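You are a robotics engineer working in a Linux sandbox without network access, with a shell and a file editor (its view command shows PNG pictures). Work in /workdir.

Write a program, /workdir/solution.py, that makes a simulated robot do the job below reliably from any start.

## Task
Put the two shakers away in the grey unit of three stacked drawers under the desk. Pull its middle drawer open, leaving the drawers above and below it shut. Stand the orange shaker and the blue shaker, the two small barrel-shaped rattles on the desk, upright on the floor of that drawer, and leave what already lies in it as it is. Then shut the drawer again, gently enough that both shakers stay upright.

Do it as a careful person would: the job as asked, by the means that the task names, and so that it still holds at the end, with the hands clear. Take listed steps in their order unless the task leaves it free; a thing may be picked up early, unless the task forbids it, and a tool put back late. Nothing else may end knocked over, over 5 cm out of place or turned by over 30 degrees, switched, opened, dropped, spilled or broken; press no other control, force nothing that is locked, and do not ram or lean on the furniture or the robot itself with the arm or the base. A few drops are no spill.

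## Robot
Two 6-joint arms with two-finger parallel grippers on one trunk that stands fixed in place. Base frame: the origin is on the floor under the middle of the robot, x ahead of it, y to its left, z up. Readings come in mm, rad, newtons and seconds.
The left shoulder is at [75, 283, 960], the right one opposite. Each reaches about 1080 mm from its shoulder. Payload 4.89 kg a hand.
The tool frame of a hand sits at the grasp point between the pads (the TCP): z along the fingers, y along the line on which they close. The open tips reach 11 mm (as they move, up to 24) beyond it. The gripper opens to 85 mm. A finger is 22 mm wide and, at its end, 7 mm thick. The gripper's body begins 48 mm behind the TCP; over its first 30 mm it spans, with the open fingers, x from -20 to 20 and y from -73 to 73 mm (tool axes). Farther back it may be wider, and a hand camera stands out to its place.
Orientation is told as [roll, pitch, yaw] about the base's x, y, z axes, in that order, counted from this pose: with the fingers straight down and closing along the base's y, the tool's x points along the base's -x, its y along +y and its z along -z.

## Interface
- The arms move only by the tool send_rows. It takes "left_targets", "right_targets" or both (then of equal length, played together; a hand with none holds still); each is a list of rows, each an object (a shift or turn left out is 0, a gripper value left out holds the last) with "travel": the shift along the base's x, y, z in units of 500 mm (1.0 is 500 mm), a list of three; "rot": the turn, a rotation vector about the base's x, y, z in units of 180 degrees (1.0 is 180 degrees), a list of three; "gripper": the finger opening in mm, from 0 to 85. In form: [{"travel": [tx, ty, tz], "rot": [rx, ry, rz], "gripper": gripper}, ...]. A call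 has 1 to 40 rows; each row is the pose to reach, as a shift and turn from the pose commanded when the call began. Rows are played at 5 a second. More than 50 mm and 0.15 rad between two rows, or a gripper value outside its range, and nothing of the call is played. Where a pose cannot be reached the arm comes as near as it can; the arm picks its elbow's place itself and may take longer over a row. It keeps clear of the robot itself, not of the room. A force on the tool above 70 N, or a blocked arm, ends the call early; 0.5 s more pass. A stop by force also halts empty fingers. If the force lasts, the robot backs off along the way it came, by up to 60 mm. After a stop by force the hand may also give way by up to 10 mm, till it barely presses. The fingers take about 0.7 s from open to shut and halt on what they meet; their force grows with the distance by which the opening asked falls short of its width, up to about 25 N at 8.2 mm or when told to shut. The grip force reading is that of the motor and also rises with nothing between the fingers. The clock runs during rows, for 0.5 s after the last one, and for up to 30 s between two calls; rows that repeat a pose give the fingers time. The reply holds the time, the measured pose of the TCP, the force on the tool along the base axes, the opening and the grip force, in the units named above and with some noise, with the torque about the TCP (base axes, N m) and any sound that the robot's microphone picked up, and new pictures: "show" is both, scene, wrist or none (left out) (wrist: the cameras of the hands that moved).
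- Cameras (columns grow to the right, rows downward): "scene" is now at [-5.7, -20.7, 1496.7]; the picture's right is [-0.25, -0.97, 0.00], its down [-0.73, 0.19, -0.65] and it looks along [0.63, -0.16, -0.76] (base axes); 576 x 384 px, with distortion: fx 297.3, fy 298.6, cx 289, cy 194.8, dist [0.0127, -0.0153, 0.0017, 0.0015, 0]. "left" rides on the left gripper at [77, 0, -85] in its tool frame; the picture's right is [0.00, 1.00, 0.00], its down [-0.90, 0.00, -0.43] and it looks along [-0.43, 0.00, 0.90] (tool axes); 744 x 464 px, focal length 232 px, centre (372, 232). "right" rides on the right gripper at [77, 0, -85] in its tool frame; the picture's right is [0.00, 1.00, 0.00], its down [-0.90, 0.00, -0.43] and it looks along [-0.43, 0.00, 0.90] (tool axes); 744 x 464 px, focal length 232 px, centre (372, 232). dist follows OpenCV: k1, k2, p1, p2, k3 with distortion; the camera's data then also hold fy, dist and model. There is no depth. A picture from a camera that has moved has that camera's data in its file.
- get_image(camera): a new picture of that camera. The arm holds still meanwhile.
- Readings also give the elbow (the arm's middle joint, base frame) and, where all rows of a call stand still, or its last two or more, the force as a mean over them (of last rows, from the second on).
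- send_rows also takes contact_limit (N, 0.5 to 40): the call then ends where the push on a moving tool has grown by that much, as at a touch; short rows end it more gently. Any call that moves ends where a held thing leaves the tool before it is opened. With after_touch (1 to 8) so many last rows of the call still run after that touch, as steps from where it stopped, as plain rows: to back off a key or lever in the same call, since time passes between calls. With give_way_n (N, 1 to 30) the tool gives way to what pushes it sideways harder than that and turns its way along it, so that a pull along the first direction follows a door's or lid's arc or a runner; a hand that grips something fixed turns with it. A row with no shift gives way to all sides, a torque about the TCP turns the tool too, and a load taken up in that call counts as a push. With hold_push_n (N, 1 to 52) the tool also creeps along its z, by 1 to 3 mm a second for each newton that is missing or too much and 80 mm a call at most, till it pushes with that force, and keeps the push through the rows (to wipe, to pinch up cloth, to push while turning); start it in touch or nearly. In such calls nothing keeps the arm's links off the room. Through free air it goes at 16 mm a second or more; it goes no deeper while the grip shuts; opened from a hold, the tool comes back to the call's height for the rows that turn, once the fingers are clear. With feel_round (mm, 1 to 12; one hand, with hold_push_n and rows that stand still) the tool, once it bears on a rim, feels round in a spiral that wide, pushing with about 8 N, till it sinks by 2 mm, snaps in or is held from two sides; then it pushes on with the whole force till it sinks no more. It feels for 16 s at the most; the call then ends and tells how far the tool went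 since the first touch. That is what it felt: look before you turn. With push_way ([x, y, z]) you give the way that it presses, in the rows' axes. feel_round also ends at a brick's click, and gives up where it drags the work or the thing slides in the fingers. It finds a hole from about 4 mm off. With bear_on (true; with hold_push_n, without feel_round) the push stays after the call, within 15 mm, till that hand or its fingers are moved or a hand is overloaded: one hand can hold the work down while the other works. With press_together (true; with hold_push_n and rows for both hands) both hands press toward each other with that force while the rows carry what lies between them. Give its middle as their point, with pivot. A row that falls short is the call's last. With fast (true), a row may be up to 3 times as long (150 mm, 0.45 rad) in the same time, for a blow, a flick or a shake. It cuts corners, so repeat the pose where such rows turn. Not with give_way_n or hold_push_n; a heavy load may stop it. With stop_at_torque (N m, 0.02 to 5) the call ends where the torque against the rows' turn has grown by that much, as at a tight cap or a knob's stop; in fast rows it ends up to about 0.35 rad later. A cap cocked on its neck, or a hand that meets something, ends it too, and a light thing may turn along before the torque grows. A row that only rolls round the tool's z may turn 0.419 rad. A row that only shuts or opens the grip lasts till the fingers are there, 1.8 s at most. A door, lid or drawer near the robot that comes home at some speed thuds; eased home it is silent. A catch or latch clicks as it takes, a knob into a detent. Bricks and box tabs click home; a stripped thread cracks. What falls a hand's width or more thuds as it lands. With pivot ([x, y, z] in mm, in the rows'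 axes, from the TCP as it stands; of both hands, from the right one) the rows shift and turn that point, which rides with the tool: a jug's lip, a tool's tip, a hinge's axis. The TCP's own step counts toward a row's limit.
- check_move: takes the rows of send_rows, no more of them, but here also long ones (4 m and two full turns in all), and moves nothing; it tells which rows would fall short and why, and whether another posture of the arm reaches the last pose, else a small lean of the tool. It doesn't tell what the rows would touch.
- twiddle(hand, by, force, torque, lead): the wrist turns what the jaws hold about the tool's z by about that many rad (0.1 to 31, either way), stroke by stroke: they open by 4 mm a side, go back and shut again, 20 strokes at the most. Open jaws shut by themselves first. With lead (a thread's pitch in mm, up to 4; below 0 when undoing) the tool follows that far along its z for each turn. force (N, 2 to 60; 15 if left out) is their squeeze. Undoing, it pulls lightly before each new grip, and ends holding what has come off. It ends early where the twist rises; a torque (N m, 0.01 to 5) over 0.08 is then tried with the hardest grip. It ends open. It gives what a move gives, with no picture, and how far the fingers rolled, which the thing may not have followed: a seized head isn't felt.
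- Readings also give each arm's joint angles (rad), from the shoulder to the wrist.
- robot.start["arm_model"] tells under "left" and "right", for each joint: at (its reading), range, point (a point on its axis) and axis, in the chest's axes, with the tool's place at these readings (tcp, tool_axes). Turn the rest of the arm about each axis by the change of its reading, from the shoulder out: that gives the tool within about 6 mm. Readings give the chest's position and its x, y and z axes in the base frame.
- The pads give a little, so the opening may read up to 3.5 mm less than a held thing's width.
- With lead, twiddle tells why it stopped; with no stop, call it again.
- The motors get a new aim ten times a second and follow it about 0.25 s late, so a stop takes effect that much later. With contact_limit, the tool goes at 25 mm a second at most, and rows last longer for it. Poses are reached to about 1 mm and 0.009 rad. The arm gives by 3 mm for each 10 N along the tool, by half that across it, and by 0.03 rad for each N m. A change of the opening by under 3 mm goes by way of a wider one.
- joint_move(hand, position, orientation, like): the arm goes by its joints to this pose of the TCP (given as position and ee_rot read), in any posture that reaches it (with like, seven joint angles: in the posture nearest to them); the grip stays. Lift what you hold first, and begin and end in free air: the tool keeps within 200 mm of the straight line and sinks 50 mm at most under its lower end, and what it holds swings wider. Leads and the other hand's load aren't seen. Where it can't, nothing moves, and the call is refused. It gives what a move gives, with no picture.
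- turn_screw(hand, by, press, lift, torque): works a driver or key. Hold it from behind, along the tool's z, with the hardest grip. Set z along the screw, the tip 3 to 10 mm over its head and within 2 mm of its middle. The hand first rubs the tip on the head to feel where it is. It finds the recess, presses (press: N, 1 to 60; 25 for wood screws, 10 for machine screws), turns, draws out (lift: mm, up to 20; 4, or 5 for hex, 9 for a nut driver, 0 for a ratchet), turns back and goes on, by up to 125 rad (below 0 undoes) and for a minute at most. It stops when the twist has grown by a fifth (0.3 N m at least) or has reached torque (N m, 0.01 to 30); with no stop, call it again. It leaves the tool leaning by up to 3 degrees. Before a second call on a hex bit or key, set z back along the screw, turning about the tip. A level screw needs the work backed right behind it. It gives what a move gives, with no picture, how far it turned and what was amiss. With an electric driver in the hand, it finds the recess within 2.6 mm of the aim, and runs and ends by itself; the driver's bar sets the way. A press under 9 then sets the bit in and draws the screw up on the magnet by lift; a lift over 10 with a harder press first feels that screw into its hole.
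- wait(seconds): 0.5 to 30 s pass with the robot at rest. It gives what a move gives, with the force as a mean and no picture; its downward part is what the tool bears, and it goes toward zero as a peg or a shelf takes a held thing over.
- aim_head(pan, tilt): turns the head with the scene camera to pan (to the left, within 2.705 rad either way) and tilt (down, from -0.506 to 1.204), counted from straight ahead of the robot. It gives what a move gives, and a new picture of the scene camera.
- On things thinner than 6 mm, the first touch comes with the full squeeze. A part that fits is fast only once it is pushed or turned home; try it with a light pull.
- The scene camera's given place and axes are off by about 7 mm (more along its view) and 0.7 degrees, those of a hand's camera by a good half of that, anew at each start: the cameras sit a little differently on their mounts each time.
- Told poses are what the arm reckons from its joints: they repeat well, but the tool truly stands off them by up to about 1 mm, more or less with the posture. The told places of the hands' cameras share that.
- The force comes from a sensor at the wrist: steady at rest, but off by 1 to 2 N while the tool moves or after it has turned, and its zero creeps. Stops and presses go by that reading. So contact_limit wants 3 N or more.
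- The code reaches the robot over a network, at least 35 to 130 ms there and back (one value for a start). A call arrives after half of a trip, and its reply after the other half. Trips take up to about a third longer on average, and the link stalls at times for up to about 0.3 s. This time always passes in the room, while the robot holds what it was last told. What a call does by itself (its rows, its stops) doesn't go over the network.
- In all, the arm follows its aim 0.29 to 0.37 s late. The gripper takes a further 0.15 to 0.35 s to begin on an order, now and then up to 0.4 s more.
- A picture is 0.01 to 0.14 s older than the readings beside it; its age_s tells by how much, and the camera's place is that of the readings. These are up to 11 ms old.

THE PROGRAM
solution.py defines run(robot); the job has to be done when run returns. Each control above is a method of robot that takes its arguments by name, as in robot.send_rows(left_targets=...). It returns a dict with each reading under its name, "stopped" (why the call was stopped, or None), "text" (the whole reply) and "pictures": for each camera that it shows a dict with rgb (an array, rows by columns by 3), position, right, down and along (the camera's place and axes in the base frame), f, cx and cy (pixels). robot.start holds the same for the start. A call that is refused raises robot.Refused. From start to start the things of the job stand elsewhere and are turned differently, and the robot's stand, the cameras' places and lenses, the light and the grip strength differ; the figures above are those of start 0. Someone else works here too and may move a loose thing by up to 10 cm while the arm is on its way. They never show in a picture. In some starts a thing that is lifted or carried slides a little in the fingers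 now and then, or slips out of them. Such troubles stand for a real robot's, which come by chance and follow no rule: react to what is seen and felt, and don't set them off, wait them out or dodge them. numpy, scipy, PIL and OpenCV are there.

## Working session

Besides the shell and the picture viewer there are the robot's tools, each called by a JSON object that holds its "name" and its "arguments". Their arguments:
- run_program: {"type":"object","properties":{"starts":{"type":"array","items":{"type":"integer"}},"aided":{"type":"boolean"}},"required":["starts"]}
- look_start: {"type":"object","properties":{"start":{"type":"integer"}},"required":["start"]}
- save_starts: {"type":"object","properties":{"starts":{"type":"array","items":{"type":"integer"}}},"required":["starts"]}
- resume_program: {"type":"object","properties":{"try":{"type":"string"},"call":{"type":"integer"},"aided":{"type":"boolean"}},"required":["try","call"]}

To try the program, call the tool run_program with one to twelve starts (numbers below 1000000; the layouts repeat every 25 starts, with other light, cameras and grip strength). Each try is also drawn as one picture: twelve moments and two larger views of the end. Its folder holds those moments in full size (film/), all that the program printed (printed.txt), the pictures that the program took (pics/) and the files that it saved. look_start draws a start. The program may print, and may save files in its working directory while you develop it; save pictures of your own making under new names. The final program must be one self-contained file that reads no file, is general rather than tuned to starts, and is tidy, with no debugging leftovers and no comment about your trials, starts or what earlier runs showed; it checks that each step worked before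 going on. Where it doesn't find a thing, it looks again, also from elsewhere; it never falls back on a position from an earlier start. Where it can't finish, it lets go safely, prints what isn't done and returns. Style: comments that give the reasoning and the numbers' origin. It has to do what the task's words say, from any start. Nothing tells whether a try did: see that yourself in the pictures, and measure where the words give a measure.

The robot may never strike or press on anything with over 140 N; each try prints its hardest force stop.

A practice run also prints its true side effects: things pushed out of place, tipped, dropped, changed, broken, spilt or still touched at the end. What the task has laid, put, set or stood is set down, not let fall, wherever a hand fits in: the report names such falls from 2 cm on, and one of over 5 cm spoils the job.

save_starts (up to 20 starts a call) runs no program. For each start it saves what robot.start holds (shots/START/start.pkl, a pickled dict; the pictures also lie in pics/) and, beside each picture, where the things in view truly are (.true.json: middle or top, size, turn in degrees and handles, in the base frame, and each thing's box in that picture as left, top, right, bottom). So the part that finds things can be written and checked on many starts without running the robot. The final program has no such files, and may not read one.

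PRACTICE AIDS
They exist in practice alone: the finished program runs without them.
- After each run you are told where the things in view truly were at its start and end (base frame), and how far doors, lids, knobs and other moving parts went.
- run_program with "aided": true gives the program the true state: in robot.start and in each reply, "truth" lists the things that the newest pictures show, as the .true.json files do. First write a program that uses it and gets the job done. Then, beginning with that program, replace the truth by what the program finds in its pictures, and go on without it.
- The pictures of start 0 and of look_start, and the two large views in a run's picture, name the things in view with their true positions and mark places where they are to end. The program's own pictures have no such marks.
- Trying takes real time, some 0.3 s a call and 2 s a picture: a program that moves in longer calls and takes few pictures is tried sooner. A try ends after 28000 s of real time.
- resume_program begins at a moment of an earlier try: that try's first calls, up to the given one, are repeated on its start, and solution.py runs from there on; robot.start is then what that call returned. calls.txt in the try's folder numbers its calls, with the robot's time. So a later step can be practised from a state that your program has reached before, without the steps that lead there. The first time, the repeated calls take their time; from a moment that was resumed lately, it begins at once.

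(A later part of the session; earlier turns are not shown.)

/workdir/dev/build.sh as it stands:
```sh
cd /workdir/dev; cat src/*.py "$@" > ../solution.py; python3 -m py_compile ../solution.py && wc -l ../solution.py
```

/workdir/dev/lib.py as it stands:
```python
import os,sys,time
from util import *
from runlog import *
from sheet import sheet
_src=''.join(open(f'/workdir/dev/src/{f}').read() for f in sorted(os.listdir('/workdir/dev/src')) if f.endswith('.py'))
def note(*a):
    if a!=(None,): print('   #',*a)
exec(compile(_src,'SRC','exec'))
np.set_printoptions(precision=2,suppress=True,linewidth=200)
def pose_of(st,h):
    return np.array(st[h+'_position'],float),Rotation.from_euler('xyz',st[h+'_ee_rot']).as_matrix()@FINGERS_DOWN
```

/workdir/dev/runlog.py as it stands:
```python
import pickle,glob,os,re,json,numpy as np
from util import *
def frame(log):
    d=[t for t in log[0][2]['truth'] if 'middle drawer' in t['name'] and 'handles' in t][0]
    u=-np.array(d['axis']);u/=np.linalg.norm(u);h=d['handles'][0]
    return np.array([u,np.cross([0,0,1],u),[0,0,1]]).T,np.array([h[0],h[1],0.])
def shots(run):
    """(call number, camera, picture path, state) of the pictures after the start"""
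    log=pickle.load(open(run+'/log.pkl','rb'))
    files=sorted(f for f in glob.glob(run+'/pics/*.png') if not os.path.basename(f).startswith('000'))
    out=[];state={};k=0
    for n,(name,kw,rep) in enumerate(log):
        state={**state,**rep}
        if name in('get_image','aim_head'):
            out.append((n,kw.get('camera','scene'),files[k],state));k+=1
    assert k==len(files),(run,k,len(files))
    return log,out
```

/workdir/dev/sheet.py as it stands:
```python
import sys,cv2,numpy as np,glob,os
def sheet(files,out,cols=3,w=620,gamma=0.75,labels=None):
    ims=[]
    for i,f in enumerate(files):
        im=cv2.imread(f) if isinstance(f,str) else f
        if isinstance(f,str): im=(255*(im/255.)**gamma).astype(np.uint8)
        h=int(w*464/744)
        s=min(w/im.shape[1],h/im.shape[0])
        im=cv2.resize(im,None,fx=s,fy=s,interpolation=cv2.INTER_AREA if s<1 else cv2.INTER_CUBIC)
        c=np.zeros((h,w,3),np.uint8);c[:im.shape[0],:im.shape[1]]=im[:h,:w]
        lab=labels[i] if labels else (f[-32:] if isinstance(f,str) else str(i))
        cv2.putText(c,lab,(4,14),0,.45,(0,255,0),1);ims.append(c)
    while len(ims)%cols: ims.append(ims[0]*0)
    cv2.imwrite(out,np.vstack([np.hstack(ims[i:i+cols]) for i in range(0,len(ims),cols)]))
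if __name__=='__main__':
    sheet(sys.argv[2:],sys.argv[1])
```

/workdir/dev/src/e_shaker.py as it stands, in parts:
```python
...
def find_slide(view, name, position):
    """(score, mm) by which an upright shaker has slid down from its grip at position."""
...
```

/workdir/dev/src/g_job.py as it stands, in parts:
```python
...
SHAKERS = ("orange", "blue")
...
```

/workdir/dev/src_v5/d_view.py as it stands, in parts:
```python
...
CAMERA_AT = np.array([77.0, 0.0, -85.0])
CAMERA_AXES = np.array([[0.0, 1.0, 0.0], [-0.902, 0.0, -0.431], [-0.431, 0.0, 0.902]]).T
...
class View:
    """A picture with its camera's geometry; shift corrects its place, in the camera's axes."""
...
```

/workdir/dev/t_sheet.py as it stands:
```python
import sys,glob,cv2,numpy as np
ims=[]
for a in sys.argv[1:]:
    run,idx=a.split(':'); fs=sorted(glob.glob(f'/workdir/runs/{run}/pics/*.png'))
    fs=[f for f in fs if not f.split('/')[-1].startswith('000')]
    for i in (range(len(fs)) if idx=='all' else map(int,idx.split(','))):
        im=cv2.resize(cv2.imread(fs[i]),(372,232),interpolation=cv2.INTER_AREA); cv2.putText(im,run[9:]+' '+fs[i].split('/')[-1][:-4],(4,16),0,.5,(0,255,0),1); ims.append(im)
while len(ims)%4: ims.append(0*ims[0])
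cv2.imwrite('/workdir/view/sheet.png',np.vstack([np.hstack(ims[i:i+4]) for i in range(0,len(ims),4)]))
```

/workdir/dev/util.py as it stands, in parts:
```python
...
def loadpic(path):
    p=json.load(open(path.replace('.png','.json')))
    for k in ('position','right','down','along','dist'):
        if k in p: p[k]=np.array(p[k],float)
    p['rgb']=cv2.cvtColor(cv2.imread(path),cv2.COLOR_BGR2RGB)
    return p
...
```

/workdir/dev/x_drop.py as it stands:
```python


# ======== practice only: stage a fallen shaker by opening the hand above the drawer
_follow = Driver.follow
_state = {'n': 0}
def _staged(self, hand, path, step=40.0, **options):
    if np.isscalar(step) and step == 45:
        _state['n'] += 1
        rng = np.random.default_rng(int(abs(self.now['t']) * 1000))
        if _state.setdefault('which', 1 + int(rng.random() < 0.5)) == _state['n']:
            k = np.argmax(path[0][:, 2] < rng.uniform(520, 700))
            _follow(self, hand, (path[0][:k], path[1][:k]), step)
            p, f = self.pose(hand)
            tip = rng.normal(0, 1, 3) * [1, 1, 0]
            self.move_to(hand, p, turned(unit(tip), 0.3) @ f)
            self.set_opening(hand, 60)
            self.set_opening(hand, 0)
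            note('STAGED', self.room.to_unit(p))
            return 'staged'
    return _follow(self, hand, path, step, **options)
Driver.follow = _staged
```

{"name": "run_program", "arguments": {"starts": [137,138,139,140,141,142,143,144,145,146,147,148], "aided": false}}

```text
start 137: the program ran to its end; ended at 177 s after 65 calls; force stops 0; side effects: none; picture: runs/034_start137/film.png
truly, at the start (base frame, mm): middle drawer unit drawer middle [847.0, 268.0, 349.0], slid to 0.0 (shut 0.0, open 405.0); shaker middle [547.0, 307.0, 795.0], turned 39.0 degrees; shaker middle [762.0, 158.0, 795.0], turned 15.0 degrees; drive middle [762.0, 536.0, 808.0], turned -45.0 degrees; pen middle [640.0, 575.0, 754.0], turned -48.0 degrees; marker middle [784.0, 429.0, 757.0], turned -41.0 degrees; copy button middle [681.0, 627.0, 805.0], slid to -0.0 (shut 0.0, open 2.0); drive middle [792.0, 566.0, 808.0], turned -45.0 degrees; charger switch middle [864.0, 420.0, 780.0], turned to -12.0 degrees (shut -12.0, open 12.0); dock switch middle [625.0, 682.0, 806.0], turned to -12.0 degrees (shut -12.0, open 12.0); drive rack middle [792.0, 566.0, 765.0], turned -45.0 degrees; drive dock middle [674.0, 674.0, 777.0], turned -45.0 degrees; drive middle [822.0, 595.0, 808.0], turned -45.0 degrees; battery charger middle [907.0, 426.0, 765.0], turned -45.0 degrees
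truly, at the end (base frame, mm): middle drawer unit drawer middle [847.0, 268.0, 349.0], slid to 0.0 (shut 0.0, open 405.0); shaker middle [873.0, 339.0, 357.0], turned 39.0 degrees; shaker middle [830.0, 178.0, 357.0], turned -150.0 degrees; dock switch middle [625.0, 682.0, 806.0], turned to -12.0 degrees (shut -12.0, open 12.0); pen middle [640.0, 575.0, 754.0], turned -48.0 degrees; microphone switch middle [443.0, 846.0, 866.0], turned to -12.0 degrees (shut -12.0, open 12.0); drive middle [762.0, 536.0, 808.0], turned -45.0 degrees; drive dock middle [674.0, 674.0, 777.0], turned -45.0 degrees
truly, parts that move: middle drawer unit drawer slides from 0 (shut) to 405 (open) mm: 0 at the start, 0 to 384.1 on the way, 0 at the end; copy button slides from 0 (shut) to 2 (open) mm: -0 at the start, -0 to -0 on the way, -0 at the end; charger switch turns from -12 (shut) to 12 (open) degrees: -12 at the start, -12 to -12 on the way, -12 at the end; dock switch turns from -12 (shut) to 12 (open) degrees: -12 at the start, -12 to -12 on the way, -12 at the end; top drawer unit drawer slides from 0 (shut) to 405 (open) mm: 0 at the start, 0 to 0 on the way, 0 at the end; bottom drawer unit drawer slides from 0 (shut) to 405 (open) mm: 0 at the start, 0 to 0 on the way, 0 at the end; microphone switch turns from -12 (shut) to 12 (open) degrees: -12 at the start, -12 to -12 on the way, -12 at the end; second spring contact slides from 0 (shut) to 4 (open) mm: -0 at the start, -0 to -0 on the way, -0 at the end
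Both shakers stand in the middle drawer, and it is shut.

start 138: the program ran to its end; ended at 155 s after 63 calls; force stops 0; side effects: none; picture: runs/034_start138/film.png
truly, at the start (base frame, mm): middle drawer unit drawer middle [883.0, 232.0, 349.0], slid to 0.0 (shut 0.0, open 405.0); shaker middle [699.0, 330.0, 795.0], turned -26.0 degrees; shaker middle [946.0, -124.0, 795.0], turned 127.0 degrees; marker middle [820.0, 393.0, 757.0], turned -41.0 degrees; pen middle [675.0, 539.0, 754.0], turned -48.0 degrees; drive middle [798.0, 501.0, 808.0], turned -45.0 degrees; copy button middle [716.0, 592.0, 805.0], slid to -0.0 (shut 0.0, open 2.0); drive middle [827.0, 530.0, 808.0], turned -45.0 degrees; charger switch middle [899.0, 384.0, 780.0], turned to -12.0 degrees (shut -12.0, open 12.0); dock switch middle [661.0, 647.0, 806.0], turned to -12.0 degrees (shut -12.0, open 12.0); drive rack middle [827.0, 530.0, 765.0], turned -45.0 degrees; drive dock middle [709.0, 638.0, 777.0], turned -45.0 degrees; drive middle [857.0, 560.0, 808.0], turned -45.0 degrees; battery charger middle [942.0, 391.0, 765.0], turned -45.0 degrees; battery middle [974.0, 313.0, 757.0], turned -37.0 degrees
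truly, at the end (base frame, mm): middle drawer unit drawer middle [883.0, 232.0, 349.0], slid to 0.0 (shut 0.0, open 405.0); shaker middle [949.0, 244.0, 357.0], turned -26.0 degrees; dock switch middle [661.0, 647.0, 806.0], turned to -12.0 degrees (shut -12.0, open 12.0); microphone switch middle [478.0, 810.0, 866.0], turned to -12.0 degrees (shut -12.0, open 12.0); copy button middle [716.0, 592.0, 805.0], slid to -0.0 (shut 0.0, open 2.0); pen middle [675.0, 539.0, 754.0], turned -48.0 degrees; microphone middle [484.0, 838.0, 862.0], turned -45.0 degrees; drive dock middle [709.0, 638.0, 777.0], turned -45.0 degrees
truly, parts that move: middle drawer unit drawer slides from 0 (shut) to 405 (open) mm: 0 at the start, 0 to 383.3 on the way, 0 at the end; copy button slides from 0 (shut) to 2 (open) mm: -0 at the start, -0 to -0 on the way, -0 at the end; charger switch turns from -12 (shut) to 12 (open) degrees: -12 at the start, -12 to -12 on the way, -12 at the end; dock switch turns from -12 (shut) to 12 (open) degrees: -12 at the start, -12 to -12 on the way, -12 at the end; top drawer unit drawer slides from 0 (shut) to 405 (open) mm: 0 at the start, 0 to 0 on the way, 0 at the end; bottom drawer unit drawer slides from 0 (shut) to 405 (open) mm: 0 at the start, 0 to 0 on the way, 0 at the end; microphone switch turns from -12 (shut) to 12 (open) degrees: -12 at the start, -12 to -12 on the way, -12 at the end; first spring contact slides from 0 (shut) to 4 (open) mm: -0 at the start, -0 to -0 on the way, -0 at the end
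Both shakers stand in the middle drawer, and it is shut.

start 139: the program ran to its end; ended at 240 s after 67 calls; force stops 0; side effects: none; picture: runs/034_start139/film.png
truly, at the start (base frame, mm): middle drawer unit drawer middle [888.0, 40.0, 349.0], slid to 0.0 (shut 0.0, open 405.0); shaker middle [824.0, 206.0, 795.0], turned 33.0 degrees; shaker middle [721.0, -249.0, 795.0], turned 166.0 degrees; pen middle [959.0, 404.0, 754.0], turned -93.0 degrees; copy button middle [1025.0, 412.0, 805.0], slid to -0.0 (shut 0.0, open 2.0); drive middle [1018.0, 290.0, 808.0], turned -90.0 degrees; dock switch middle [1024.0, 490.0, 806.0], turned to -12.0 degrees (shut -12.0, open 12.0); marker middle [958.0, 198.0, 757.0], turned -86.0 degrees; drive dock middle [1053.0, 450.0, 777.0], turned -90.0 degrees; drive middle [1060.0, 290.0, 808.0], turned -90.0 degrees; drive rack middle [1060.0, 290.0, 765.0], turned -90.0 degrees
truly, at the end (base frame, mm): middle drawer unit drawer middle [888.0, 40.0, 349.0], slid to 0.0 (shut 0.0, open 405.0)
truly, parts that move: middle drawer unit drawer slides from 0 (shut) to 405 (open) mm: 0 at the start, 0 to 361 on the way, 0 at the end; copy button slides from 0 (shut) to 2 (open) mm: -0 at the start, -0 to -0 on the way, -0 at the end; dock switch turns from -12 (shut) to 12 (open) degrees: -12 at the start, -12 to -12 on the way, -12 at the end; top drawer unit drawer slides from 0 (shut) to 405 (open) mm: 0 at the start, 0 to 0 on the way, 0 at the end; bottom drawer unit drawer slides from 0 (shut) to 405 (open) mm: 0 at the start, 0 to 0 on the way, 0 at the end; charger switch turns from -12 (shut) to 12 (open) degrees: -12 at the start, -12 to -12 on the way, -12 at the end; first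 spring contact slides from 0 (shut) to 4 (open) mm: -0 at the start, -0 to -0 on the way, -0 at the end; second spring contact slides from 0 (shut) to 4 (open) mm: -0 at the start, -0 to -0 on the way, -0 at the end
Both shakers stand in the middle drawer, and it is shut.

start 140: the program ran to its end; ended at 161 s after 63 calls; force stops 0; side effects: none; picture: runs/034_start140/film.png
truly, at the start (base frame, mm): middle drawer unit drawer middle [883.0, 232.0, 349.0], slid to 0.0 (shut 0.0, open 405.0); shaker middle [782.0, 48.0, 795.0], turned -169.0 degrees; shaker middle [868.0, 130.0, 795.0], turned 168.0 degrees; marker middle [820.0, 393.0, 757.0], turned -41.0 degrees; drive middle [798.0, 501.0, 808.0], turned -45.0 degrees; charger switch middle [899.0, 384.0, 780.0], turned to -12.0 degrees (shut -12.0, open 12.0); drive middle [827.0, 530.0, 808.0], turned -45.0 degrees; pen middle [675.0, 539.0, 754.0], turned -48.0 degrees; battery charger middle [942.0, 391.0, 765.0], turned -45.0 degrees; battery middle [974.0, 313.0, 757.0], turned -37.0 degrees; copy button middle [716.0, 592.0, 805.0], slid to -0.0 (shut 0.0, open 2.0); battery middle [990.0, 283.0, 757.0], turned -59.0 degrees; drive rack middle [827.0, 530.0, 765.0], turned -45.0 degrees; drive middle [857.0, 560.0, 808.0], turned -45.0 degrees
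truly, at the end (base frame, mm): middle drawer unit drawer middle [883.0, 232.0, 349.0], slid to 0.0 (shut 0.0, open 405.0); shaker middle [947.0, 263.0, 357.0], turned -168.0 degrees; shaker middle [868.0, 343.0, 357.0], turned -146.0 degrees; dock switch middle [661.0, 647.0, 806.0], turned to -12.0 degrees (shut -12.0, open 12.0); microphone switch middle [478.0, 810.0, 866.0], turned to -12.0 degrees (shut -12.0, open 12.0); copy button middle [716.0, 592.0, 805.0], slid to -0.0 (shut 0.0, open 2.0); pen middle [675.0, 539.0, 754.0], turned -48.0 degrees; microphone middle [484.0, 838.0, 862.0], turned -45.0 degrees; drive dock middle [709.0, 638.0, 777.0], turned -45.0 degrees
truly, parts that move: middle drawer unit drawer slides from 0 (shut) to 405 (open) mm: 0 at the start, 0 to 383.9 on the way, 0 at the end; charger switch turns from -12 (shut) to 12 (open) degrees: -12 at the start, -12 to -12 on the way, -12 at the end; copy button slides from 0 (shut) to 2 (open) mm: -0 at the start, -0 to -0 on the way, -0 at the end; dock switch turns from -12 (shut) to 12 (open) degrees: -12 at the start, -12 to -12 on the way, -12 at the end; top drawer unit drawer slides from 0 (shut) to 405 (open) mm: 0 at the start, 0 to 0 on the way, 0 at the end; bottom drawer unit drawer slides from 0 (shut) to 405 (open) mm: 0 at the start, 0 to 0 on the way, 0 at the end; first spring contact slides from 0 (shut) to 4 (open) mm: -0 at the start, -0 to -0 on the way, -0 at the end; microphone switch turns from -12 (shut) to 12 (open) degrees: -12 at the start, -12 to -12 on the way, -12 at the end
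Both shakers stand in the middle drawer, and it is shut.

start 141: the program ran to its end; ended at 158 s after 63 calls; force stops 0; side effects: none; picture: runs/034_start141/film.png
truly, at the start (base frame, mm): middle drawer unit drawer middle [918.0, 197.0, 349.0], slid to 0.0 (shut 0.0, open 405.0); shaker middle [858.0, -23.0, 795.0], turned -125.0 degrees; shaker middle [981.0, 0.0, 795.0], turned 101.0 degrees; pen middle [710.0, 504.0, 754.0], turned -48.0 degrees; drive middle [833.0, 466.0, 808.0], turned -45.0 degrees; marker middle [855.0, 358.0, 757.0], turned -41.0 degrees; copy button middle [751.0, 557.0, 805.0], slid to -0.0 (shut 0.0, open 2.0); drive middle [862.0, 495.0, 808.0], turned -45.0 degrees; dock switch middle [696.0, 611.0, 806.0], turned to -12.0 degrees (shut -12.0, open 12.0); charger switch middle [934.0, 349.0, 780.0], turned to -12.0 degrees (shut -12.0, open 12.0); drive rack middle [862.0, 495.0, 765.0], turned -45.0 degrees; drive dock middle [744.0, 603.0, 777.0], turned -45.0 degrees; drive middle [892.0, 525.0, 808.0], turned -45.0 degrees
truly, at the end (base frame, mm): middle drawer unit drawer middle [918.0, 197.0, 349.0], slid to -0.0 (shut 0.0, open 405.0); shaker middle [934.0, 277.0, 357.0], turned -125.0 degrees; shaker middle [973.0, 200.0, 357.0], turned 131.0 degrees; dock switch middle [696.0, 611.0, 806.0], turned to -12.0 degrees (shut -12.0, open 12.0); microphone middle [519.0, 803.0, 862.0], turned -45.0 degrees; copy button middle [751.0, 557.0, 805.0], slid to -0.0 (shut 0.0, open 2.0); pen middle [710.0, 504.0, 754.0], turned -48.0 degrees
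truly, parts that move: middle drawer unit drawer slides from 0 (shut) to 405 (open) mm: 0 at the start, 0 to 385.3 on the way, -0 at the end; copy button slides from 0 (shut) to 2 (open) mm: -0 at the start, -0 to -0 on the way, -0 at the end; dock switch turns from -12 (shut) to 12 (open) degrees: -12 at the start, -12 to -12 on the way, -12 at the end; charger switch turns from -12 (shut) to 12 (open) degrees: -12 at the start, -12 to -12 on the way, -12 at the end; top drawer unit drawer slides from 0 (shut) to 405 (open) mm: 0 at the start, 0 to 0 on the way, 0 at the end; bottom drawer unit drawer slides from 0 (shut) to 405 (open) mm: 0 at the start, 0 to 0 on the way, 0 at the end; second spring contact slides from 0 (shut) to 4 (open) mm: -0 at the start, -0 to -0 on the way, -0 at the end; microphone switch turns from -12 (shut) to 12 (open) degrees: -12 at the start, -12 to -12 on the way, -12 at the end
Both shakers stand in the middle drawer, and it is shut.

start 142: the program ran to its end; ended at 168 s after 64 calls; force stops 0; side effects: none; picture: runs/034_start142/film.png
truly, at the start (base frame, mm): middle drawer unit drawer middle [883.0, 232.0, 349.0], slid to 0.0 (shut 0.0, open 405.0); shaker middle [789.0, 281.0, 795.0], turned 30.0 degrees; shaker middle [774.0, 59.0, 795.0], turned -90.0 degrees; drive middle [798.0, 501.0, 808.0], turned -45.0 degrees; copy button middle [716.0, 592.0, 805.0], slid to -0.0 (shut 0.0, open 2.0); pen middle [675.0, 539.0, 754.0], turned -48.0 degrees; drive middle [827.0, 530.0, 808.0], turned -45.0 degrees; marker middle [820.0, 393.0, 757.0], turned -41.0 degrees; dock switch middle [661.0, 647.0, 806.0], turned to -12.0 degrees (shut -12.0, open 12.0); drive middle [857.0, 560.0,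 808.0], turned -45.0 degrees; drive rack middle [827.0, 530.0, 765.0], turned -45.0 degrees; drive dock middle [709.0, 638.0, 777.0], turned -45.0 degrees; charger switch middle [899.0, 384.0, 780.0], turned to -12.0 degrees (shut -12.0, open 12.0); first spring contact middle [923.0, 399.0, 776.0], slid to -0.0 (shut 0.0, open 4.0); second spring contact middle [951.0, 371.0, 776.0], slid to -0.0 (shut 0.0, open 4.0); battery charger middle [942.0, 391.0, 765.0], turned -45.0 degrees
truly, at the end (base frame, mm): middle drawer unit drawer middle [883.0, 232.0, 349.0], slid to 0.0 (shut 0.0, open 405.0); shaker middle [896.0, 315.0, 357.0], turned 75.0 degrees; shaker middle [967.0, 244.0, 357.0], turned -135.0 degrees; dock switch middle [661.0, 647.0, 806.0], turned to -12.0 degrees (shut -12.0, open 12.0); microphone switch middle [478.0, 810.0, 866.0], turned to -12.0 degrees (shut -12.0, open 12.0); copy button middle [716.0, 592.0, 805.0], slid to -0.0 (shut 0.0, open 2.0); pen middle [675.0, 539.0, 754.0], turned -48.0 degrees; microphone middle [484.0, 838.0, 862.0], turned -45.0 degrees; drive dock middle [709.0, 638.0, 777.0], turned -45.0 degrees
truly, parts that move: middle drawer unit drawer slides from 0 (shut) to 405 (open) mm: 0 at the start, 0 to 384.9 on the way, 0 at the end; copy button slides from 0 (shut) to 2 (open) mm: -0 at the start, -0 to -0 on the way, -0 at the end; dock switch turns from -12 (shut) to 12 (open) degrees: -12 at the start, -12 to -12 on the way, -12 at the end; charger switch turns from -12 (shut) to 12 (open) degrees: -12 at the start, -12 to -12 on the way, -12 at the end; first spring contact slides from 0 (shut) to 4 (open) mm: -0 at the start, -0 to -0 on the way, -0 at the end; second spring contact slides from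 0 (shut) to 4 (open) mm: -0 at the start, -0 to -0 on the way, -0 at the end; top drawer unit drawer slides from 0 (shut) to 405 (open) mm: 0 at the start, 0 to 0 on the way, 0 at the end; bottom drawer unit drawer slides from 0 (shut) to 405 (open) mm: 0 at the start, 0 to 0 on the way, 0 at the end
Both shakers stand in the middle drawer, and it is shut.

start 143: the program ran to its end; ended at 188 s after 68 calls; force stops 0; side effects: none; picture: runs/034_start143/film.png
truly, at the start (base frame, mm): middle drawer unit drawer middle [883.0, 303.0, 349.0], slid to 0.0 (shut 0.0, open 405.0); shaker middle [904.0, 242.0, 795.0], turned 86.0 degrees; shaker middle [915.0, 52.0, 795.0], turned -139.0 degrees; marker middle [820.0, 464.0, 757.0], turned -41.0 degrees; drive middle [798.0, 571.0, 808.0], turned -45.0 degrees; charger switch middle [899.0, 455.0, 780.0], turned to -12.0 degrees (shut -12.0, open 12.0); pen middle [675.0, 610.0, 754.0], turned -48.0 degrees; drive middle [827.0, 601.0, 808.0], turned -45.0 degrees; battery charger middle [942.0, 461.0, 765.0], turned -45.0 degrees; copy button middle [716.0, 663.0, 805.0], slid to -0.0 (shut 0.0, open 2.0); drive rack middle [827.0, 601.0, 765.0], turned -45.0 degrees; battery middle [974.0, 384.0, 757.0], turned -37.0 degrees; drive middle [857.0, 631.0, 808.0], turned -45.0 degrees; battery middle [990.0, 354.0, 757.0], turned -59.0 degrees; dock switch middle [661.0, 717.0, 806.0], turned to -12.0 degrees (shut -12.0, open 12.0); drive dock middle [709.0, 709.0, 777.0], turned -45.0 degrees
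truly, at the end (base frame, mm): middle drawer unit drawer middle [883.0, 303.0, 349.0], slid to 0.0 (shut 0.0, open 405.0); pen middle [675.0, 610.0, 754.0], turned -48.0 degrees
truly, parts that move: middle drawer unit drawer slides from 0 (shut) to 405 (open) mm: 0 at the start, 0 to 330.1 on the way, 0 at the end; charger switch turns from -12 (shut) to 12 (open) degrees: -12 at the start, -12 to -12 on the way, -12 at the end; copy button slides from 0 (shut) to 2 (open) mm: -0 at the start, -0 to -0 on the way, -0 at the end; dock switch turns from -12 (shut) to 12 (open) degrees: -12 at the start, -12 to -12 on the way, -12 at the end; top drawer unit drawer slides from 0 (shut) to 405 (open) mm: 0 at the start, 0 to 0 on the way, 0 at the end; bottom drawer unit drawer slides from 0 (shut) to 405 (open) mm: 0 at the start, 0 to 0 on the way, 0 at the end; second spring contact slides from 0 (shut) to 4 (open) mm: -0 at the start, -0 to -0 on the way, -0 at the end; first spring contact slides from 0 (shut) to 4 (open) mm: -0 at the start, -0 to -0 on the way, -0 at the end
Both shakers stand in the middle drawer, and it is shut.

start 144: the program ran to its end; ended at 259 s after 85 calls; force stops 0; side effects: none; picture: runs/034_start144/film.png
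truly, at the start (base frame, mm): middle drawer unit drawer middle [918.0, 268.0, 349.0], slid to 0.0 (shut 0.0, open 405.0); shaker middle [612.0, 336.0, 795.0], turned 7.0 degrees; shaker middle [1062.0, 94.0, 795.0], turned 167.0 degrees; pen middle [710.0, 575.0, 754.0], turned -48.0 degrees; drive middle [833.0, 536.0, 808.0], turned -45.0 degrees; copy button middle [751.0, 628.0, 805.0], slid to -0.0 (shut 0.0, open 2.0); marker middle [855.0, 429.0, 757.0], turned -41.0 degrees; drive middle [862.0, 566.0, 808.0], turned -45.0 degrees; dock switch middle [696.0, 682.0, 806.0], turned to -12.0 degrees (shut -12.0, open 12.0); drive rack middle [862.0, 566.0, 765.0], turned -45.0 degrees; drive dock middle [744.0, 674.0, 777.0], turned -45.0 degrees; charger switch middle [934.0, 420.0, 780.0], turned to -12.0 degrees (shut -12.0, open 12.0); drive middle [892.0, 596.0, 808.0], turned -45.0 degrees; battery charger middle [977.0, 426.0, 765.0], turned -45.0 degrees; battery middle [1009.0, 349.0, 757.0], turned -37.0 degrees; battery middle [1025.0, 319.0, 757.0], turned -59.0 degrees
truly, at the end (base frame, mm): middle drawer unit drawer middle [918.0, 268.0, 349.0], slid to 0.0 (shut 0.0, open 405.0); pen middle [710.0, 575.0, 754.0], turned -48.0 degrees
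truly, parts that move: middle drawer unit drawer slides from 0 (shut) to 405 (open) mm: 0 at the start, 0 to 361.4 on the way, 0 at the end; copy button slides from 0 (shut) to 2 (open) mm: -0 at the start, -0 to -0 on the way, -0 at the end; dock switch turns from -12 (shut) to 12 (open) degrees: -12 at the start, -12 to -12 on the way, -12 at the end; charger switch turns from -12 (shut) to 12 (open) degrees: -12 at the start, -12 to -12 on the way, -12 at the end; top drawer unit drawer slides from 0 (shut) to 405 (open) mm: 0 at the start, 0 to 0 on the way, 0 at the end; bottom drawer unit drawer slides from 0 (shut) to 405 (open) mm: 0 at the start, 0 to 0 on the way, 0 at the end; second spring contact slides from 0 (shut) to 4 (open) mm: -0 at the start, -0 to -0 on the way, -0 at the end; first spring contact slides from 0 (shut) to 4 (open) mm: -0 at the start, -0 to -0 on the way, -0 at the end
Both shakers stand in the middle drawer, and it is shut.

start 145: the program ran to its end; ended at 181 s after 65 calls; force stops 0; side effects: none; picture: runs/034_start145/film.png
truly, at the start (base frame, mm): middle drawer unit drawer middle [883.0, 303.0, 349.0], slid to 0.0 (shut 0.0, open 405.0); shaker middle [769.0, 439.0, 795.0], turned 45.0 degrees; shaker middle [827.0, 377.0, 795.0], turned -92.0 degrees; pen middle [675.0, 610.0, 754.0], turned -48.0 degrees; drive middle [797.0, 572.0, 808.0], turned -45.0 degrees; marker middle [819.0, 464.0, 757.0], turned -41.0 degrees; copy button middle [716.0, 663.0, 805.0], slid to -0.0 (shut 0.0, open 2.0); drive middle [827.0, 601.0, 808.0], turned -45.0 degrees; dock switch middle [660.0, 718.0, 806.0], turned to -12.0 degrees (shut -12.0, open 12.0); drive rack middle [827.0, 601.0, 765.0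], turned -45.0 degrees; charger switch middle [899.0, 455.0, 780.0], turned to -12.0 degrees (shut -12.0, open 12.0); drive dock middle [709.0, 709.0, 777.0], turned -45.0 degrees; drive middle [857.0, 631.0, 808.0], turned -45.0 degrees; battery charger middle [942.0, 462.0, 765.0], turned -45.0 degrees; battery middle [973.0, 384.0, 757.0], turned -37.0 degrees; battery middle [990.0, 354.0, 757.0], turned -59.0 degrees
truly, at the end (base frame, mm): middle drawer unit drawer middle [883.0, 303.0, 349.0], slid to 0.0 (shut 0.0, open 405.0); pen middle [675.0, 610.0, 754.0], turned -48.0 degrees
truly, parts that move: middle drawer unit drawer slides from 0 (shut) to 405 (open) mm: 0 at the start, 0 to 329.9 on the way, 0 at the end; copy button slides from 0 (shut) to 2 (open) mm: -0 at the start, -0 to -0 on the way, -0 at the end; dock switch turns from -12 (shut) to 12 (open) degrees: -12 at the start, -12 to -12 on the way, -12 at the end; charger switch turns from -12 (shut) to 12 (open) degrees: -12 at the start, -12 to -12 on the way, -12 at the end; top drawer unit drawer slides from 0 (shut) to 405 (open) mm: 0 at the start, 0 to 0 on the way, 0 at the end; bottom drawer unit drawer slides from 0 (shut) to 405 (open) mm: 0 at the start, 0 to 0 on the way, 0 at the end; first spring contact slides from 0 (shut) to 4 (open) mm: -0 at the start, -0 to -0 on the way, -0 at the end; second spring contact slides from 0 (shut) to 4 (open) mm: -0 at the start, -0 to -0 on the way, -0 at the end
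Both shakers stand in the middle drawer, and it is shut.

start 146: the program ran to its end; ended at 177 s after 66 calls; force stops 0; side effects: none; picture: runs/034_start146/film.png
truly, at the start (base frame, mm): middle drawer unit drawer middle [883.0, 233.0, 349.0], slid to 0.0 (shut 0.0, open 405.0); shaker middle [817.0, 263.0, 795.0], turned 113.0 degrees; shaker middle [962.0, 200.0, 795.0], turned -84.0 degrees; drive middle [797.0, 501.0, 808.0], turned -45.0 degrees; drive middle [827.0, 531.0, 808.0], turned -45.0 degrees; marker middle [820.0, 394.0, 757.0], turned -41.0 degrees; copy button middle [716.0, 592.0, 805.0], slid to -0.0 (shut 0.0, open 2.0); pen middle [675.0, 539.0, 754.0], turned -48.0 degrees; charger switch middle [899.0, 385.0, 780.0], turned to -12.0 degrees (shut -12.0, open 12.0); drive middle [857.0, 560.0, 808.0], turned -45.0 degrees; drive rack middle [827.0, 531.0, 765.0], turned -45.0 degrees; first spring contact middle [922.0, 400.0, 776.0], slid to -0.0 (shut 0.0, open 4.0); dock switch middle [660.0, 647.0, 806.0], turned to -12.0 degrees (shut -12.0, open 12.0); drive dock middle [709.0, 638.0, 777.0], turned -45.0 degrees; battery charger middle [942.0, 391.0, 765.0], turned -45.0 degrees; battery middle [974.0, 313.0, 757.0], turned -37.0 degrees
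truly, at the end (base frame, mm): middle drawer unit drawer middle [883.0, 233.0, 349.0], slid to 0.0 (shut 0.0, open 405.0); shaker middle [867.0, 144.0, 357.0], turned -38.0 degrees; shaker middle [906.0, 302.0, 357.0], turned -84.0 degrees; dock switch middle [660.0, 647.0, 806.0], turned to -12.0 degrees (shut -12.0, open 12.0); microphone switch middle [478.0, 811.0, 866.0], turned to -12.0 degrees (shut -12.0, open 12.0); pen middle [675.0, 539.0, 754.0], turned -48.0 degrees; microphone middle [484.0, 838.0, 862.0], turned -45.0 degrees; drive dock middle [709.0, 638.0, 777.0], turned -45.0 degrees
truly, parts that move: middle drawer unit drawer slides from 0 (shut) to 405 (open) mm: 0 at the start, 0 to 383.4 on the way, 0 at the end; copy button slides from 0 (shut) to 2 (open) mm: -0 at the start, -0 to -0 on the way, -0 at the end; charger switch turns from -12 (shut) to 12 (open) degrees: -12 at the start, -12 to -12 on the way, -12 at the end; first spring contact slides from 0 (shut) to 4 (open) mm: -0 at the start, -0 to -0 on the way, -0 at the end; dock switch turns from -12 (shut) to 12 (open) degrees: -12 at the start, -12 to -12 on the way, -12 at the end; top drawer unit drawer slides from 0 (shut) to 405 (open) mm: 0 at the start, 0 to 0 on the way, 0 at the end; bottom drawer unit drawer slides from 0 (shut) to 405 (open) mm: 0 at the start, 0 to 0 on the way, 0 at the end; second spring contact slides from 0 (shut) to 4 (open) mm: -0 at the start, -0 to -0 on the way, -0 at the end
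Both shakers stand in the middle drawer, and it is shut.

start 147: the program ran to its end; ended at 160 s after 64 calls; force stops 0; side effects: none; picture: runs/034_start147/film.png
truly, at the start (base frame, mm): middle drawer unit drawer middle [847.0, 268.0, 349.0], slid to 0.0 (shut 0.0, open 405.0); shaker middle [792.0, 229.0, 795.0], turned -152.0 degrees; shaker middle [958.0, -40.0, 795.0], turned -24.0 degrees; marker middle [784.0, 429.0, 757.0], turned -41.0 degrees; drive middle [762.0, 536.0, 808.0], turned -45.0 degrees; pen middle [640.0, 575.0, 754.0], turned -48.0 degrees; charger switch middle [864.0, 420.0, 780.0], turned to -12.0 degrees (shut -12.0, open 12.0); drive middle [792.0, 566.0, 808.0], turned -45.0 degrees; copy button middle [681.0, 627.0, 805.0], slid to -0.0 (shut 0.0, open 2.0); first spring contact middle [887.0, 435.0, 776.0], slid to -0.0 (shut 0.0, open 4.0); drive rack middle [792.0, 566.0, 765.0], turned -45.0 degrees; battery charger middle [907.0, 426.0, 765.0], turned -45.0 degrees; dock switch middle [625.0, 682.0, 806.0], turned to -12.0 degrees (shut -12.0, open 12.0); drive middle [822.0, 595.0, 808.0], turned -45.0 degrees; battery middle [938.0, 348.0, 757.0], turned -37.0 degrees; drive dock middle [674.0, 674.0, 777.0], turned -45.0 degrees
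truly, at the end (base frame, mm): middle drawer unit drawer middle [847.0, 268.0, 349.0], slid to -0.0 (shut 0.0, open 405.0); shaker middle [873.0, 358.0, 357.0], turned -137.0 degrees; dock switch middle [625.0, 682.0, 806.0], turned to -12.0 degrees (shut -12.0, open 12.0); pen middle [640.0, 575.0, 754.0], turned -48.0 degrees; copy button middle [681.0, 627.0, 805.0], slid to -0.0 (shut 0.0, open 2.0); drive middle [762.0, 536.0, 808.0], turned -45.0 degrees; drive dock middle [674.0, 674.0, 777.0], turned -45.0 degrees
truly, parts that move: middle drawer unit drawer slides from 0 (shut) to 405 (open) mm: 0 at the start, 0 to 383.8 on the way, -0 at the end; charger switch turns from -12 (shut) to 12 (open) degrees: -12 at the start, -12 to -12 on the way, -12 at the end; copy button slides from 0 (shut) to 2 (open) mm: -0 at the start, -0 to -0 on the way, -0 at the end; first spring contact slides from 0 (shut) to 4 (open) mm: -0 at the start, -0 to -0 on the way, -0 at the end; dock switch turns from -12 (shut) to 12 (open) degrees: -12 at the start, -12 to -12 on the way, -12 at the end; top drawer unit drawer slides from 0 (shut) to 405 (open) mm: 0 at the start, 0 to 0 on the way, 0 at the end; bottom drawer unit drawer slides from 0 (shut) to 405 (open) mm: 0 at the start, 0 to 0 on the way, 0 at the end; microphone switch turns from -12 (shut) to 12 (open) degrees: -12 at the start, -12 to -12 on the way, -12 at the end
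Both shakers stand in the middle drawer, and it is shut.

start 148: the program ran to its end; ended at 183 s after 65 calls; force stops 0; side effects: none; picture: runs/034_start148/film.png
truly, at the start (base frame, mm): middle drawer unit drawer middle [847.0, 268.0, 349.0], slid to 0.0 (shut 0.0, open 405.0); shaker middle [745.0, 338.0, 795.0], turned -55.0 degrees; shaker middle [1006.0, -22.0, 795.0], turned 83.0 degrees; marker middle [784.0, 429.0, 757.0], turned -41.0 degrees; drive middle [762.0, 536.0, 808.0], turned -45.0 degrees; charger switch middle [863.0, 420.0, 780.0], turned to -12.0 degrees (shut -12.0, open 12.0); pen middle [639.0, 575.0, 754.0], turned -48.0 degrees; drive middle [792.0, 566.0, 808.0], turned -45.0 degrees; copy button middle [681.0, 627.0, 805.0], slid to -0.0 (shut 0.0, open 2.0); second spring contact middle [915.0, 407.0, 776.0], slid to -0.0 (shut 0.0, open 4.0)
truly, at the end (base frame, mm): middle drawer unit drawer middle [847.0, 268.0, 349.0], slid to -0.0 (shut 0.0, open 405.0); shaker middle [831.0, 176.0, 357.0], turned 140.0 degrees; shaker middle [903.0, 303.0, 357.0], turned 155.0 degrees; dock switch middle [625.0, 682.0, 806.0], turned to -12.0 degrees (shut -12.0, open 12.0); pen middle [639.0, 575.0, 754.0], turned -48.0 degrees; copy button middle [681.0, 627.0, 805.0], slid to -0.0 (shut 0.0, open 2.0); drive middle [762.0, 536.0, 808.0], turned -45.0 degrees; drive dock middle [673.0, 674.0, 777.0], turned -45.0 degrees
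truly, parts that move: middle drawer unit drawer slides from 0 (shut) to 405 (open) mm: 0 at the start, 0 to 384.2 on the way, -0 at the end; charger switch turns from -12 (shut) to 12 (open) degrees: -12 at the start, -12 to -12 on the way, -12 at the end; copy button slides from 0 (shut) to 2 (open) mm: -0 at the start, -0 to -0 on the way, -0 at the end; second spring contact slides from 0 (shut) to 4 (open) mm: -0 at the start, -0 to -0 on the way, -0 at the end; dock switch turns from -12 (shut) to 12 (open) degrees: -12 at the start, -12 to -12 on the way, -12 at the end; top drawer unit drawer slides from 0 (shut) to 405 (open) mm: 0 at the start, 0 to 0 on the way, 0 at the end; bottom drawer unit drawer slides from 0 (shut) to 405 (open) mm: 0 at the start, 0 to 0 on the way, 0 at the end; first spring contact slides from 0 (shut) to 4 (open) mm: -0 at the start, -0 to -0 on the way, -0 at the end
Both shakers stand in the middle drawer, and it is shut.
```

```bash
cd /workdir/dev; python3 t_sum.py 034 >/dev/null; python3 t_sheet.py 034_start144:all; cat > t_slides.py <<'EOF'
"""from a clean run's pictures: how far each held shaker sat below its grip, when taken and at the desk's edge"""
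from lib import *
import json
for run in sorted(glob.glob('../runs/'+sys.argv[1]+'_*')):
    out=[]
    for f in sorted(glob.glob(run+'/pics/*.png')):
        if 'scene' in f or '/000_' in f: continue
        v=View(loadpic(f)); hand=f[:-4].split('_')[-1]
        axes=v.axes@CAMERA_AXES.T; tcp=v.position-axes@CAMERA_AT
        if not 795<tcp[2]<835: continue
        s,n=max((find_slide(v,n,tcp),n) for n in SHAKERS)
        out.append(f'{f.split("/")[-1][:3]}:{n[0]} z{tcp[2]:.0f} {s[0]:.2f}/{s[1]:.0f}')
    print(run[12:],' | '.join(out))
EOF
python3 t_slides.py 034; python3 t_slides.py 033
```

```text
start137 032:o z806 0.35/-1 | 034:o z825 0.38/-0 | 057:b z805 0.46/0 | 060:b z825 0.55/-0
start138 032:o z805 0.64/-6 | 035:o z825 0.56/-6 | 056:b z805 0.52/-7 | 058:b z825 0.66/-7
start139 034:o z805 0.72/-2 | 037:o z825 0.77/-4 | 058:b z805 0.60/-2 | 060:b z826 0.61/-2
start140 032:o z805 0.23/-6 | 034:o z826 0.23/-6 | 056:b z806 0.28/-6 | 059:b z825 0.26/-4
start141 032:o z806 0.14/-0 | 034:o z826 0.20/-2 | 055:b z806 0.27/-1 | 057:b z826 0.38/0
start142 033:o z806 0.60/2 | 035:o z826 0.69/2 | 057:b z806 0.65/3 | 059:b z826 0.61/1
start143 037:o z805 0.54/-10 | 039:o z826 0.52/-11 | 061:b z805 0.57/2 | 064:b z825 0.57/2
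start144 036:o z806 0.62/5 | 039:o z826 0.56/6 | 061:b z806 0.60/0 | 063:b z826 0.57/19 | 083:b z806 0.59/4 | 085:b z825 0.56/4
start145 036:o z805 0.58/-1 | 039:o z825 0.43/-1 | 060:b z805 0.48/2 | 062:b z826 0.74/-0
start146 035:o z805 0.52/-1 | 038:o z825 0.45/-2 | 059:b z805 0.45/-3 | 062:b z826 0.53/-1
start147 033:o z806 0.61/0 | 035:o z825 0.56/-1 | 056:b z807 0.63/-1 | 058:b z826 0.71/-1
start148 033:o z806 0.76/-2 | 037:o z825 0.64/-0 | 059:b z806 0.34/-4 | 062:b z825 0.23/-4
start125 032:o z806 0.20/-4 | 034:o z825 0.22/-3 | 057:b z805 0.52/-2 | 060:b z825 0.59/-2
start126 032:o z806 0.62/-1 | 035:o z826 0.60/-2 | 056:b z806 0.48/0 | 058:b z826 0.53/0
start127 032:o z806 0.32/-4 | 034:o z825 0.40/-4 | 055:b z806 0.51/-3 | 058:b z826 0.56/-3
start128 033:o z805 0.67/-5 | 035:o z825 0.60/-5 | 059:b z805 0.60/8 | 061:b z825 0.48/3
start129 038:o z806 0.64/-1 | 041:o z825 0.73/-3 | 062:b z806 0.58/1 | 064:b z826 0.68/1
start130 036:o z806 0.42/-5 | 039:o z826 0.33/-5 | 059:b z806 0.42/-5 | 062:b z825 0.42/-5
start131 032:o z806 0.37/-8 | 034:o z825 0.33/-4 | 058:b z805 0.29/-8 | 060:b z826 0.27/-6
start132 033:o z804 0.64/1 | 036:o z824 0.81/2 | 070:b z805 0.40/-4 | 072:b z825 0.23/-6
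start133 032:o z806 0.59/-1 | 035:o z825 0.62/-1 | 056:b z805 0.55/-3 | 059:b z825 0.58/-2
start134 037:o z807 0.21/-3 | 040:o z825 0.16/5 | 058:o z806 0.17/-8 | 060:o z825 0.17/-8 | 081:b z806 0.52/-1 | 083:b z825 0.44/-3
start135 035:o z805 0.23/-0 | 038:o z826 0.23/-2 | 060:b z806 0.32/2 | 063:b z825 0.23/0
start136 034:o z805 0.64/-3 | 036:o z824 0.60/2 | 059:b z806 0.43/-2 | 062:b z826 0.60/-2
```

View /workdir/view/sum.png

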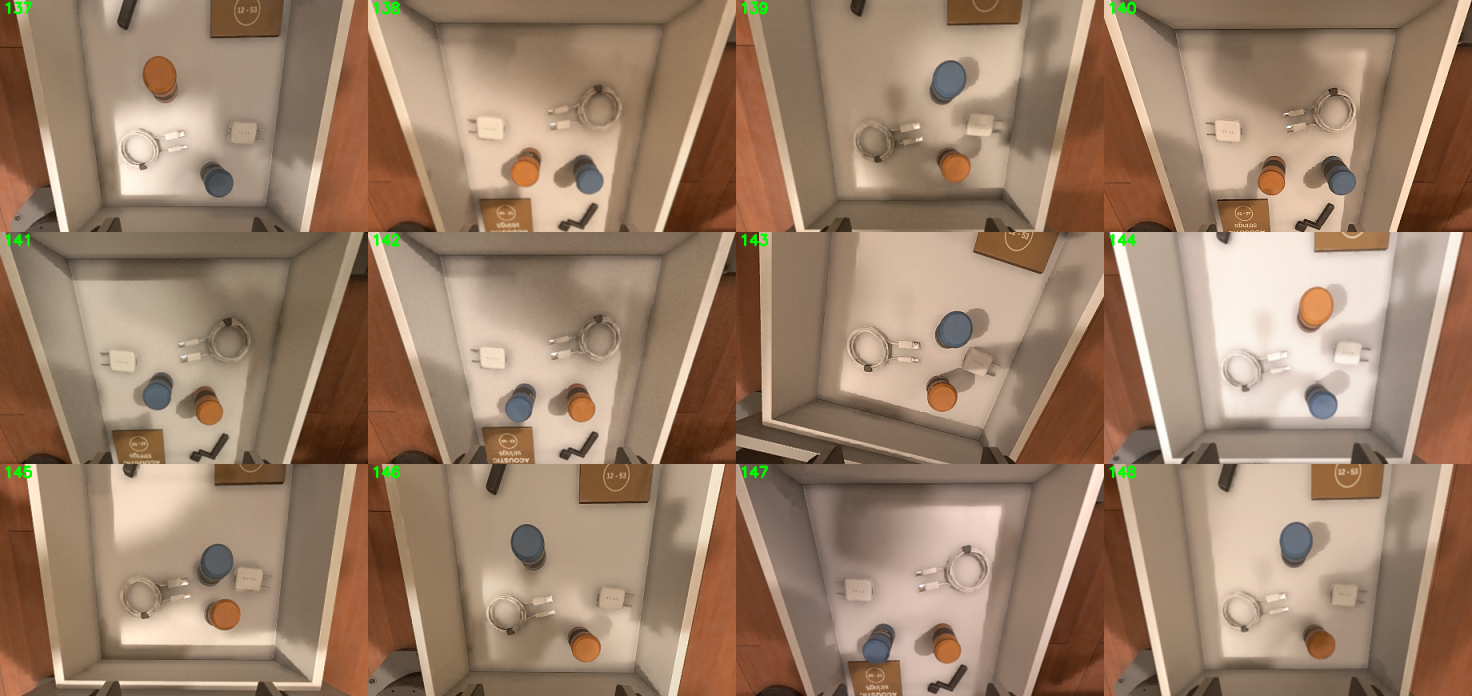

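View /workdir/view/sheet.png

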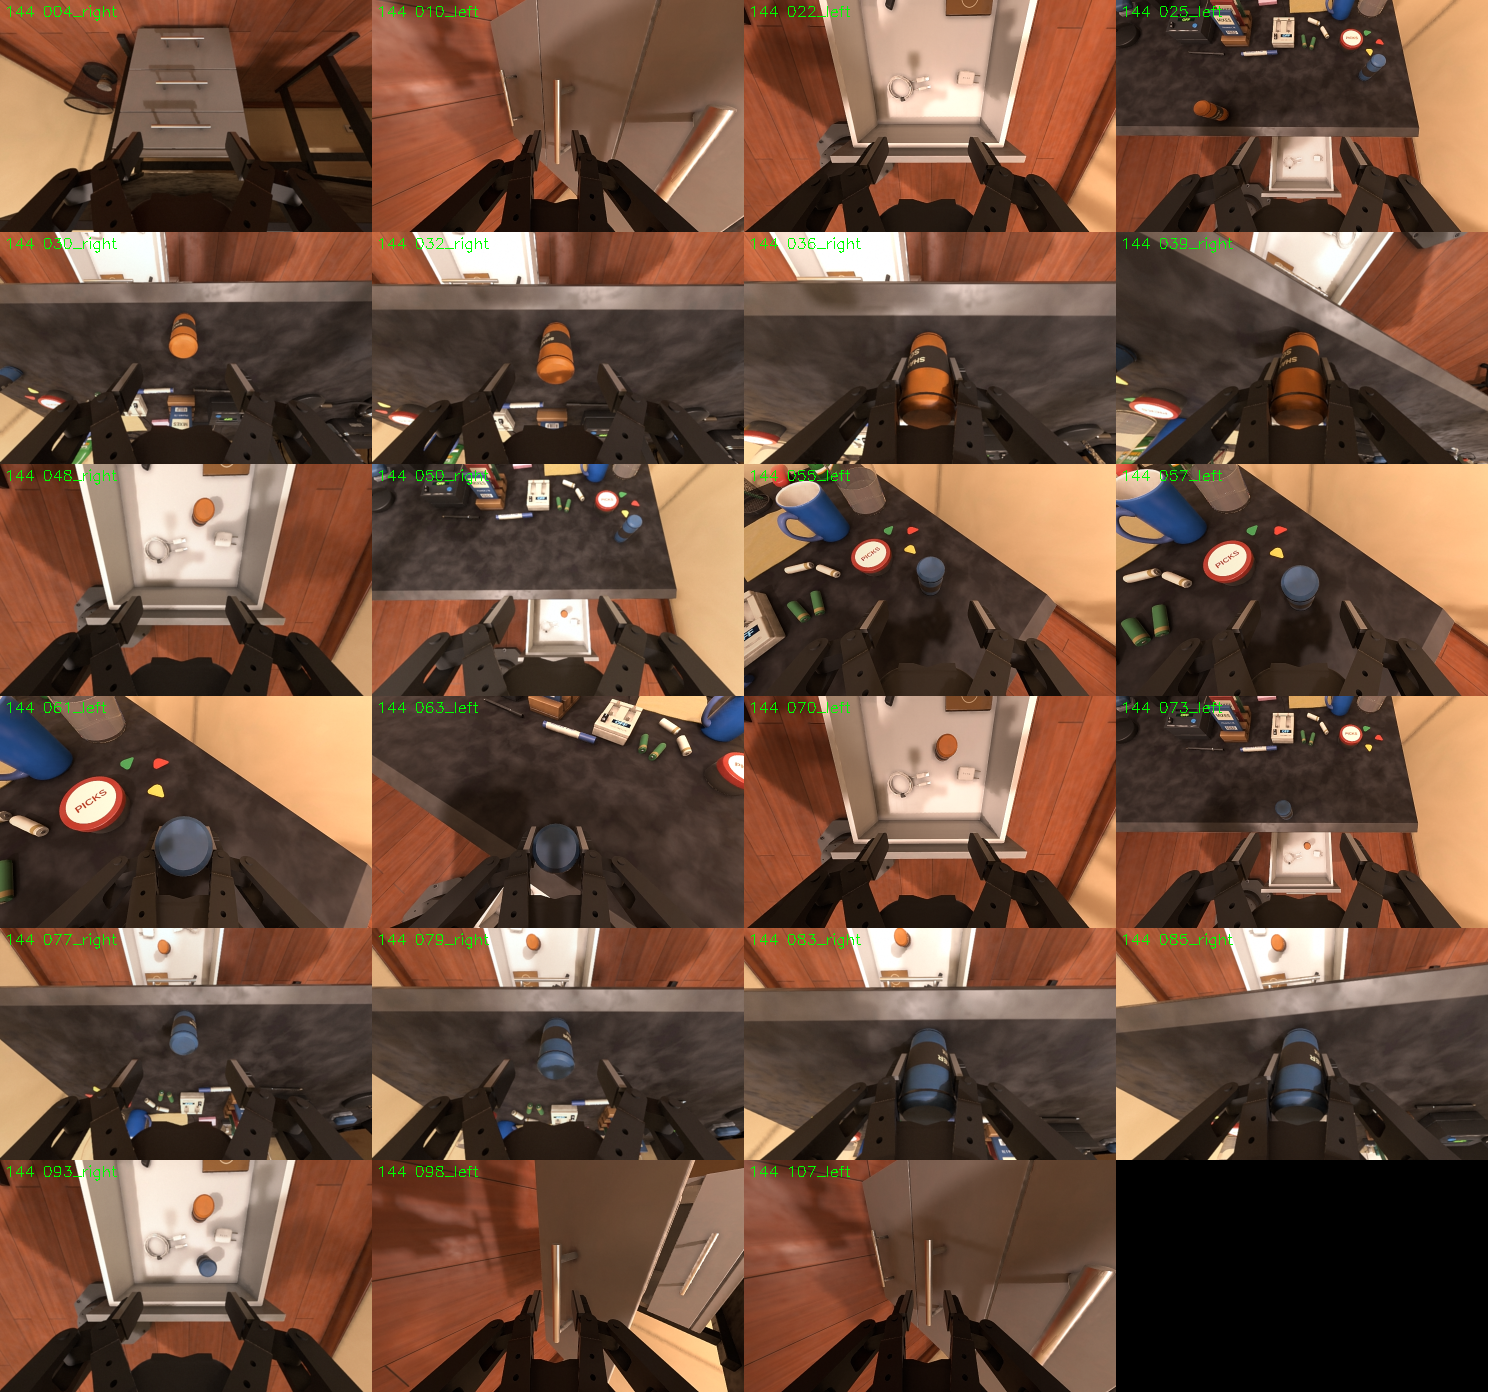

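```bash
cd /workdir/dev; cp ../solution.py final_v1.py; cp -r src src_v6; sh build.sh x_drop.py dbg.py
```

```text
1734 ../solution.py
```

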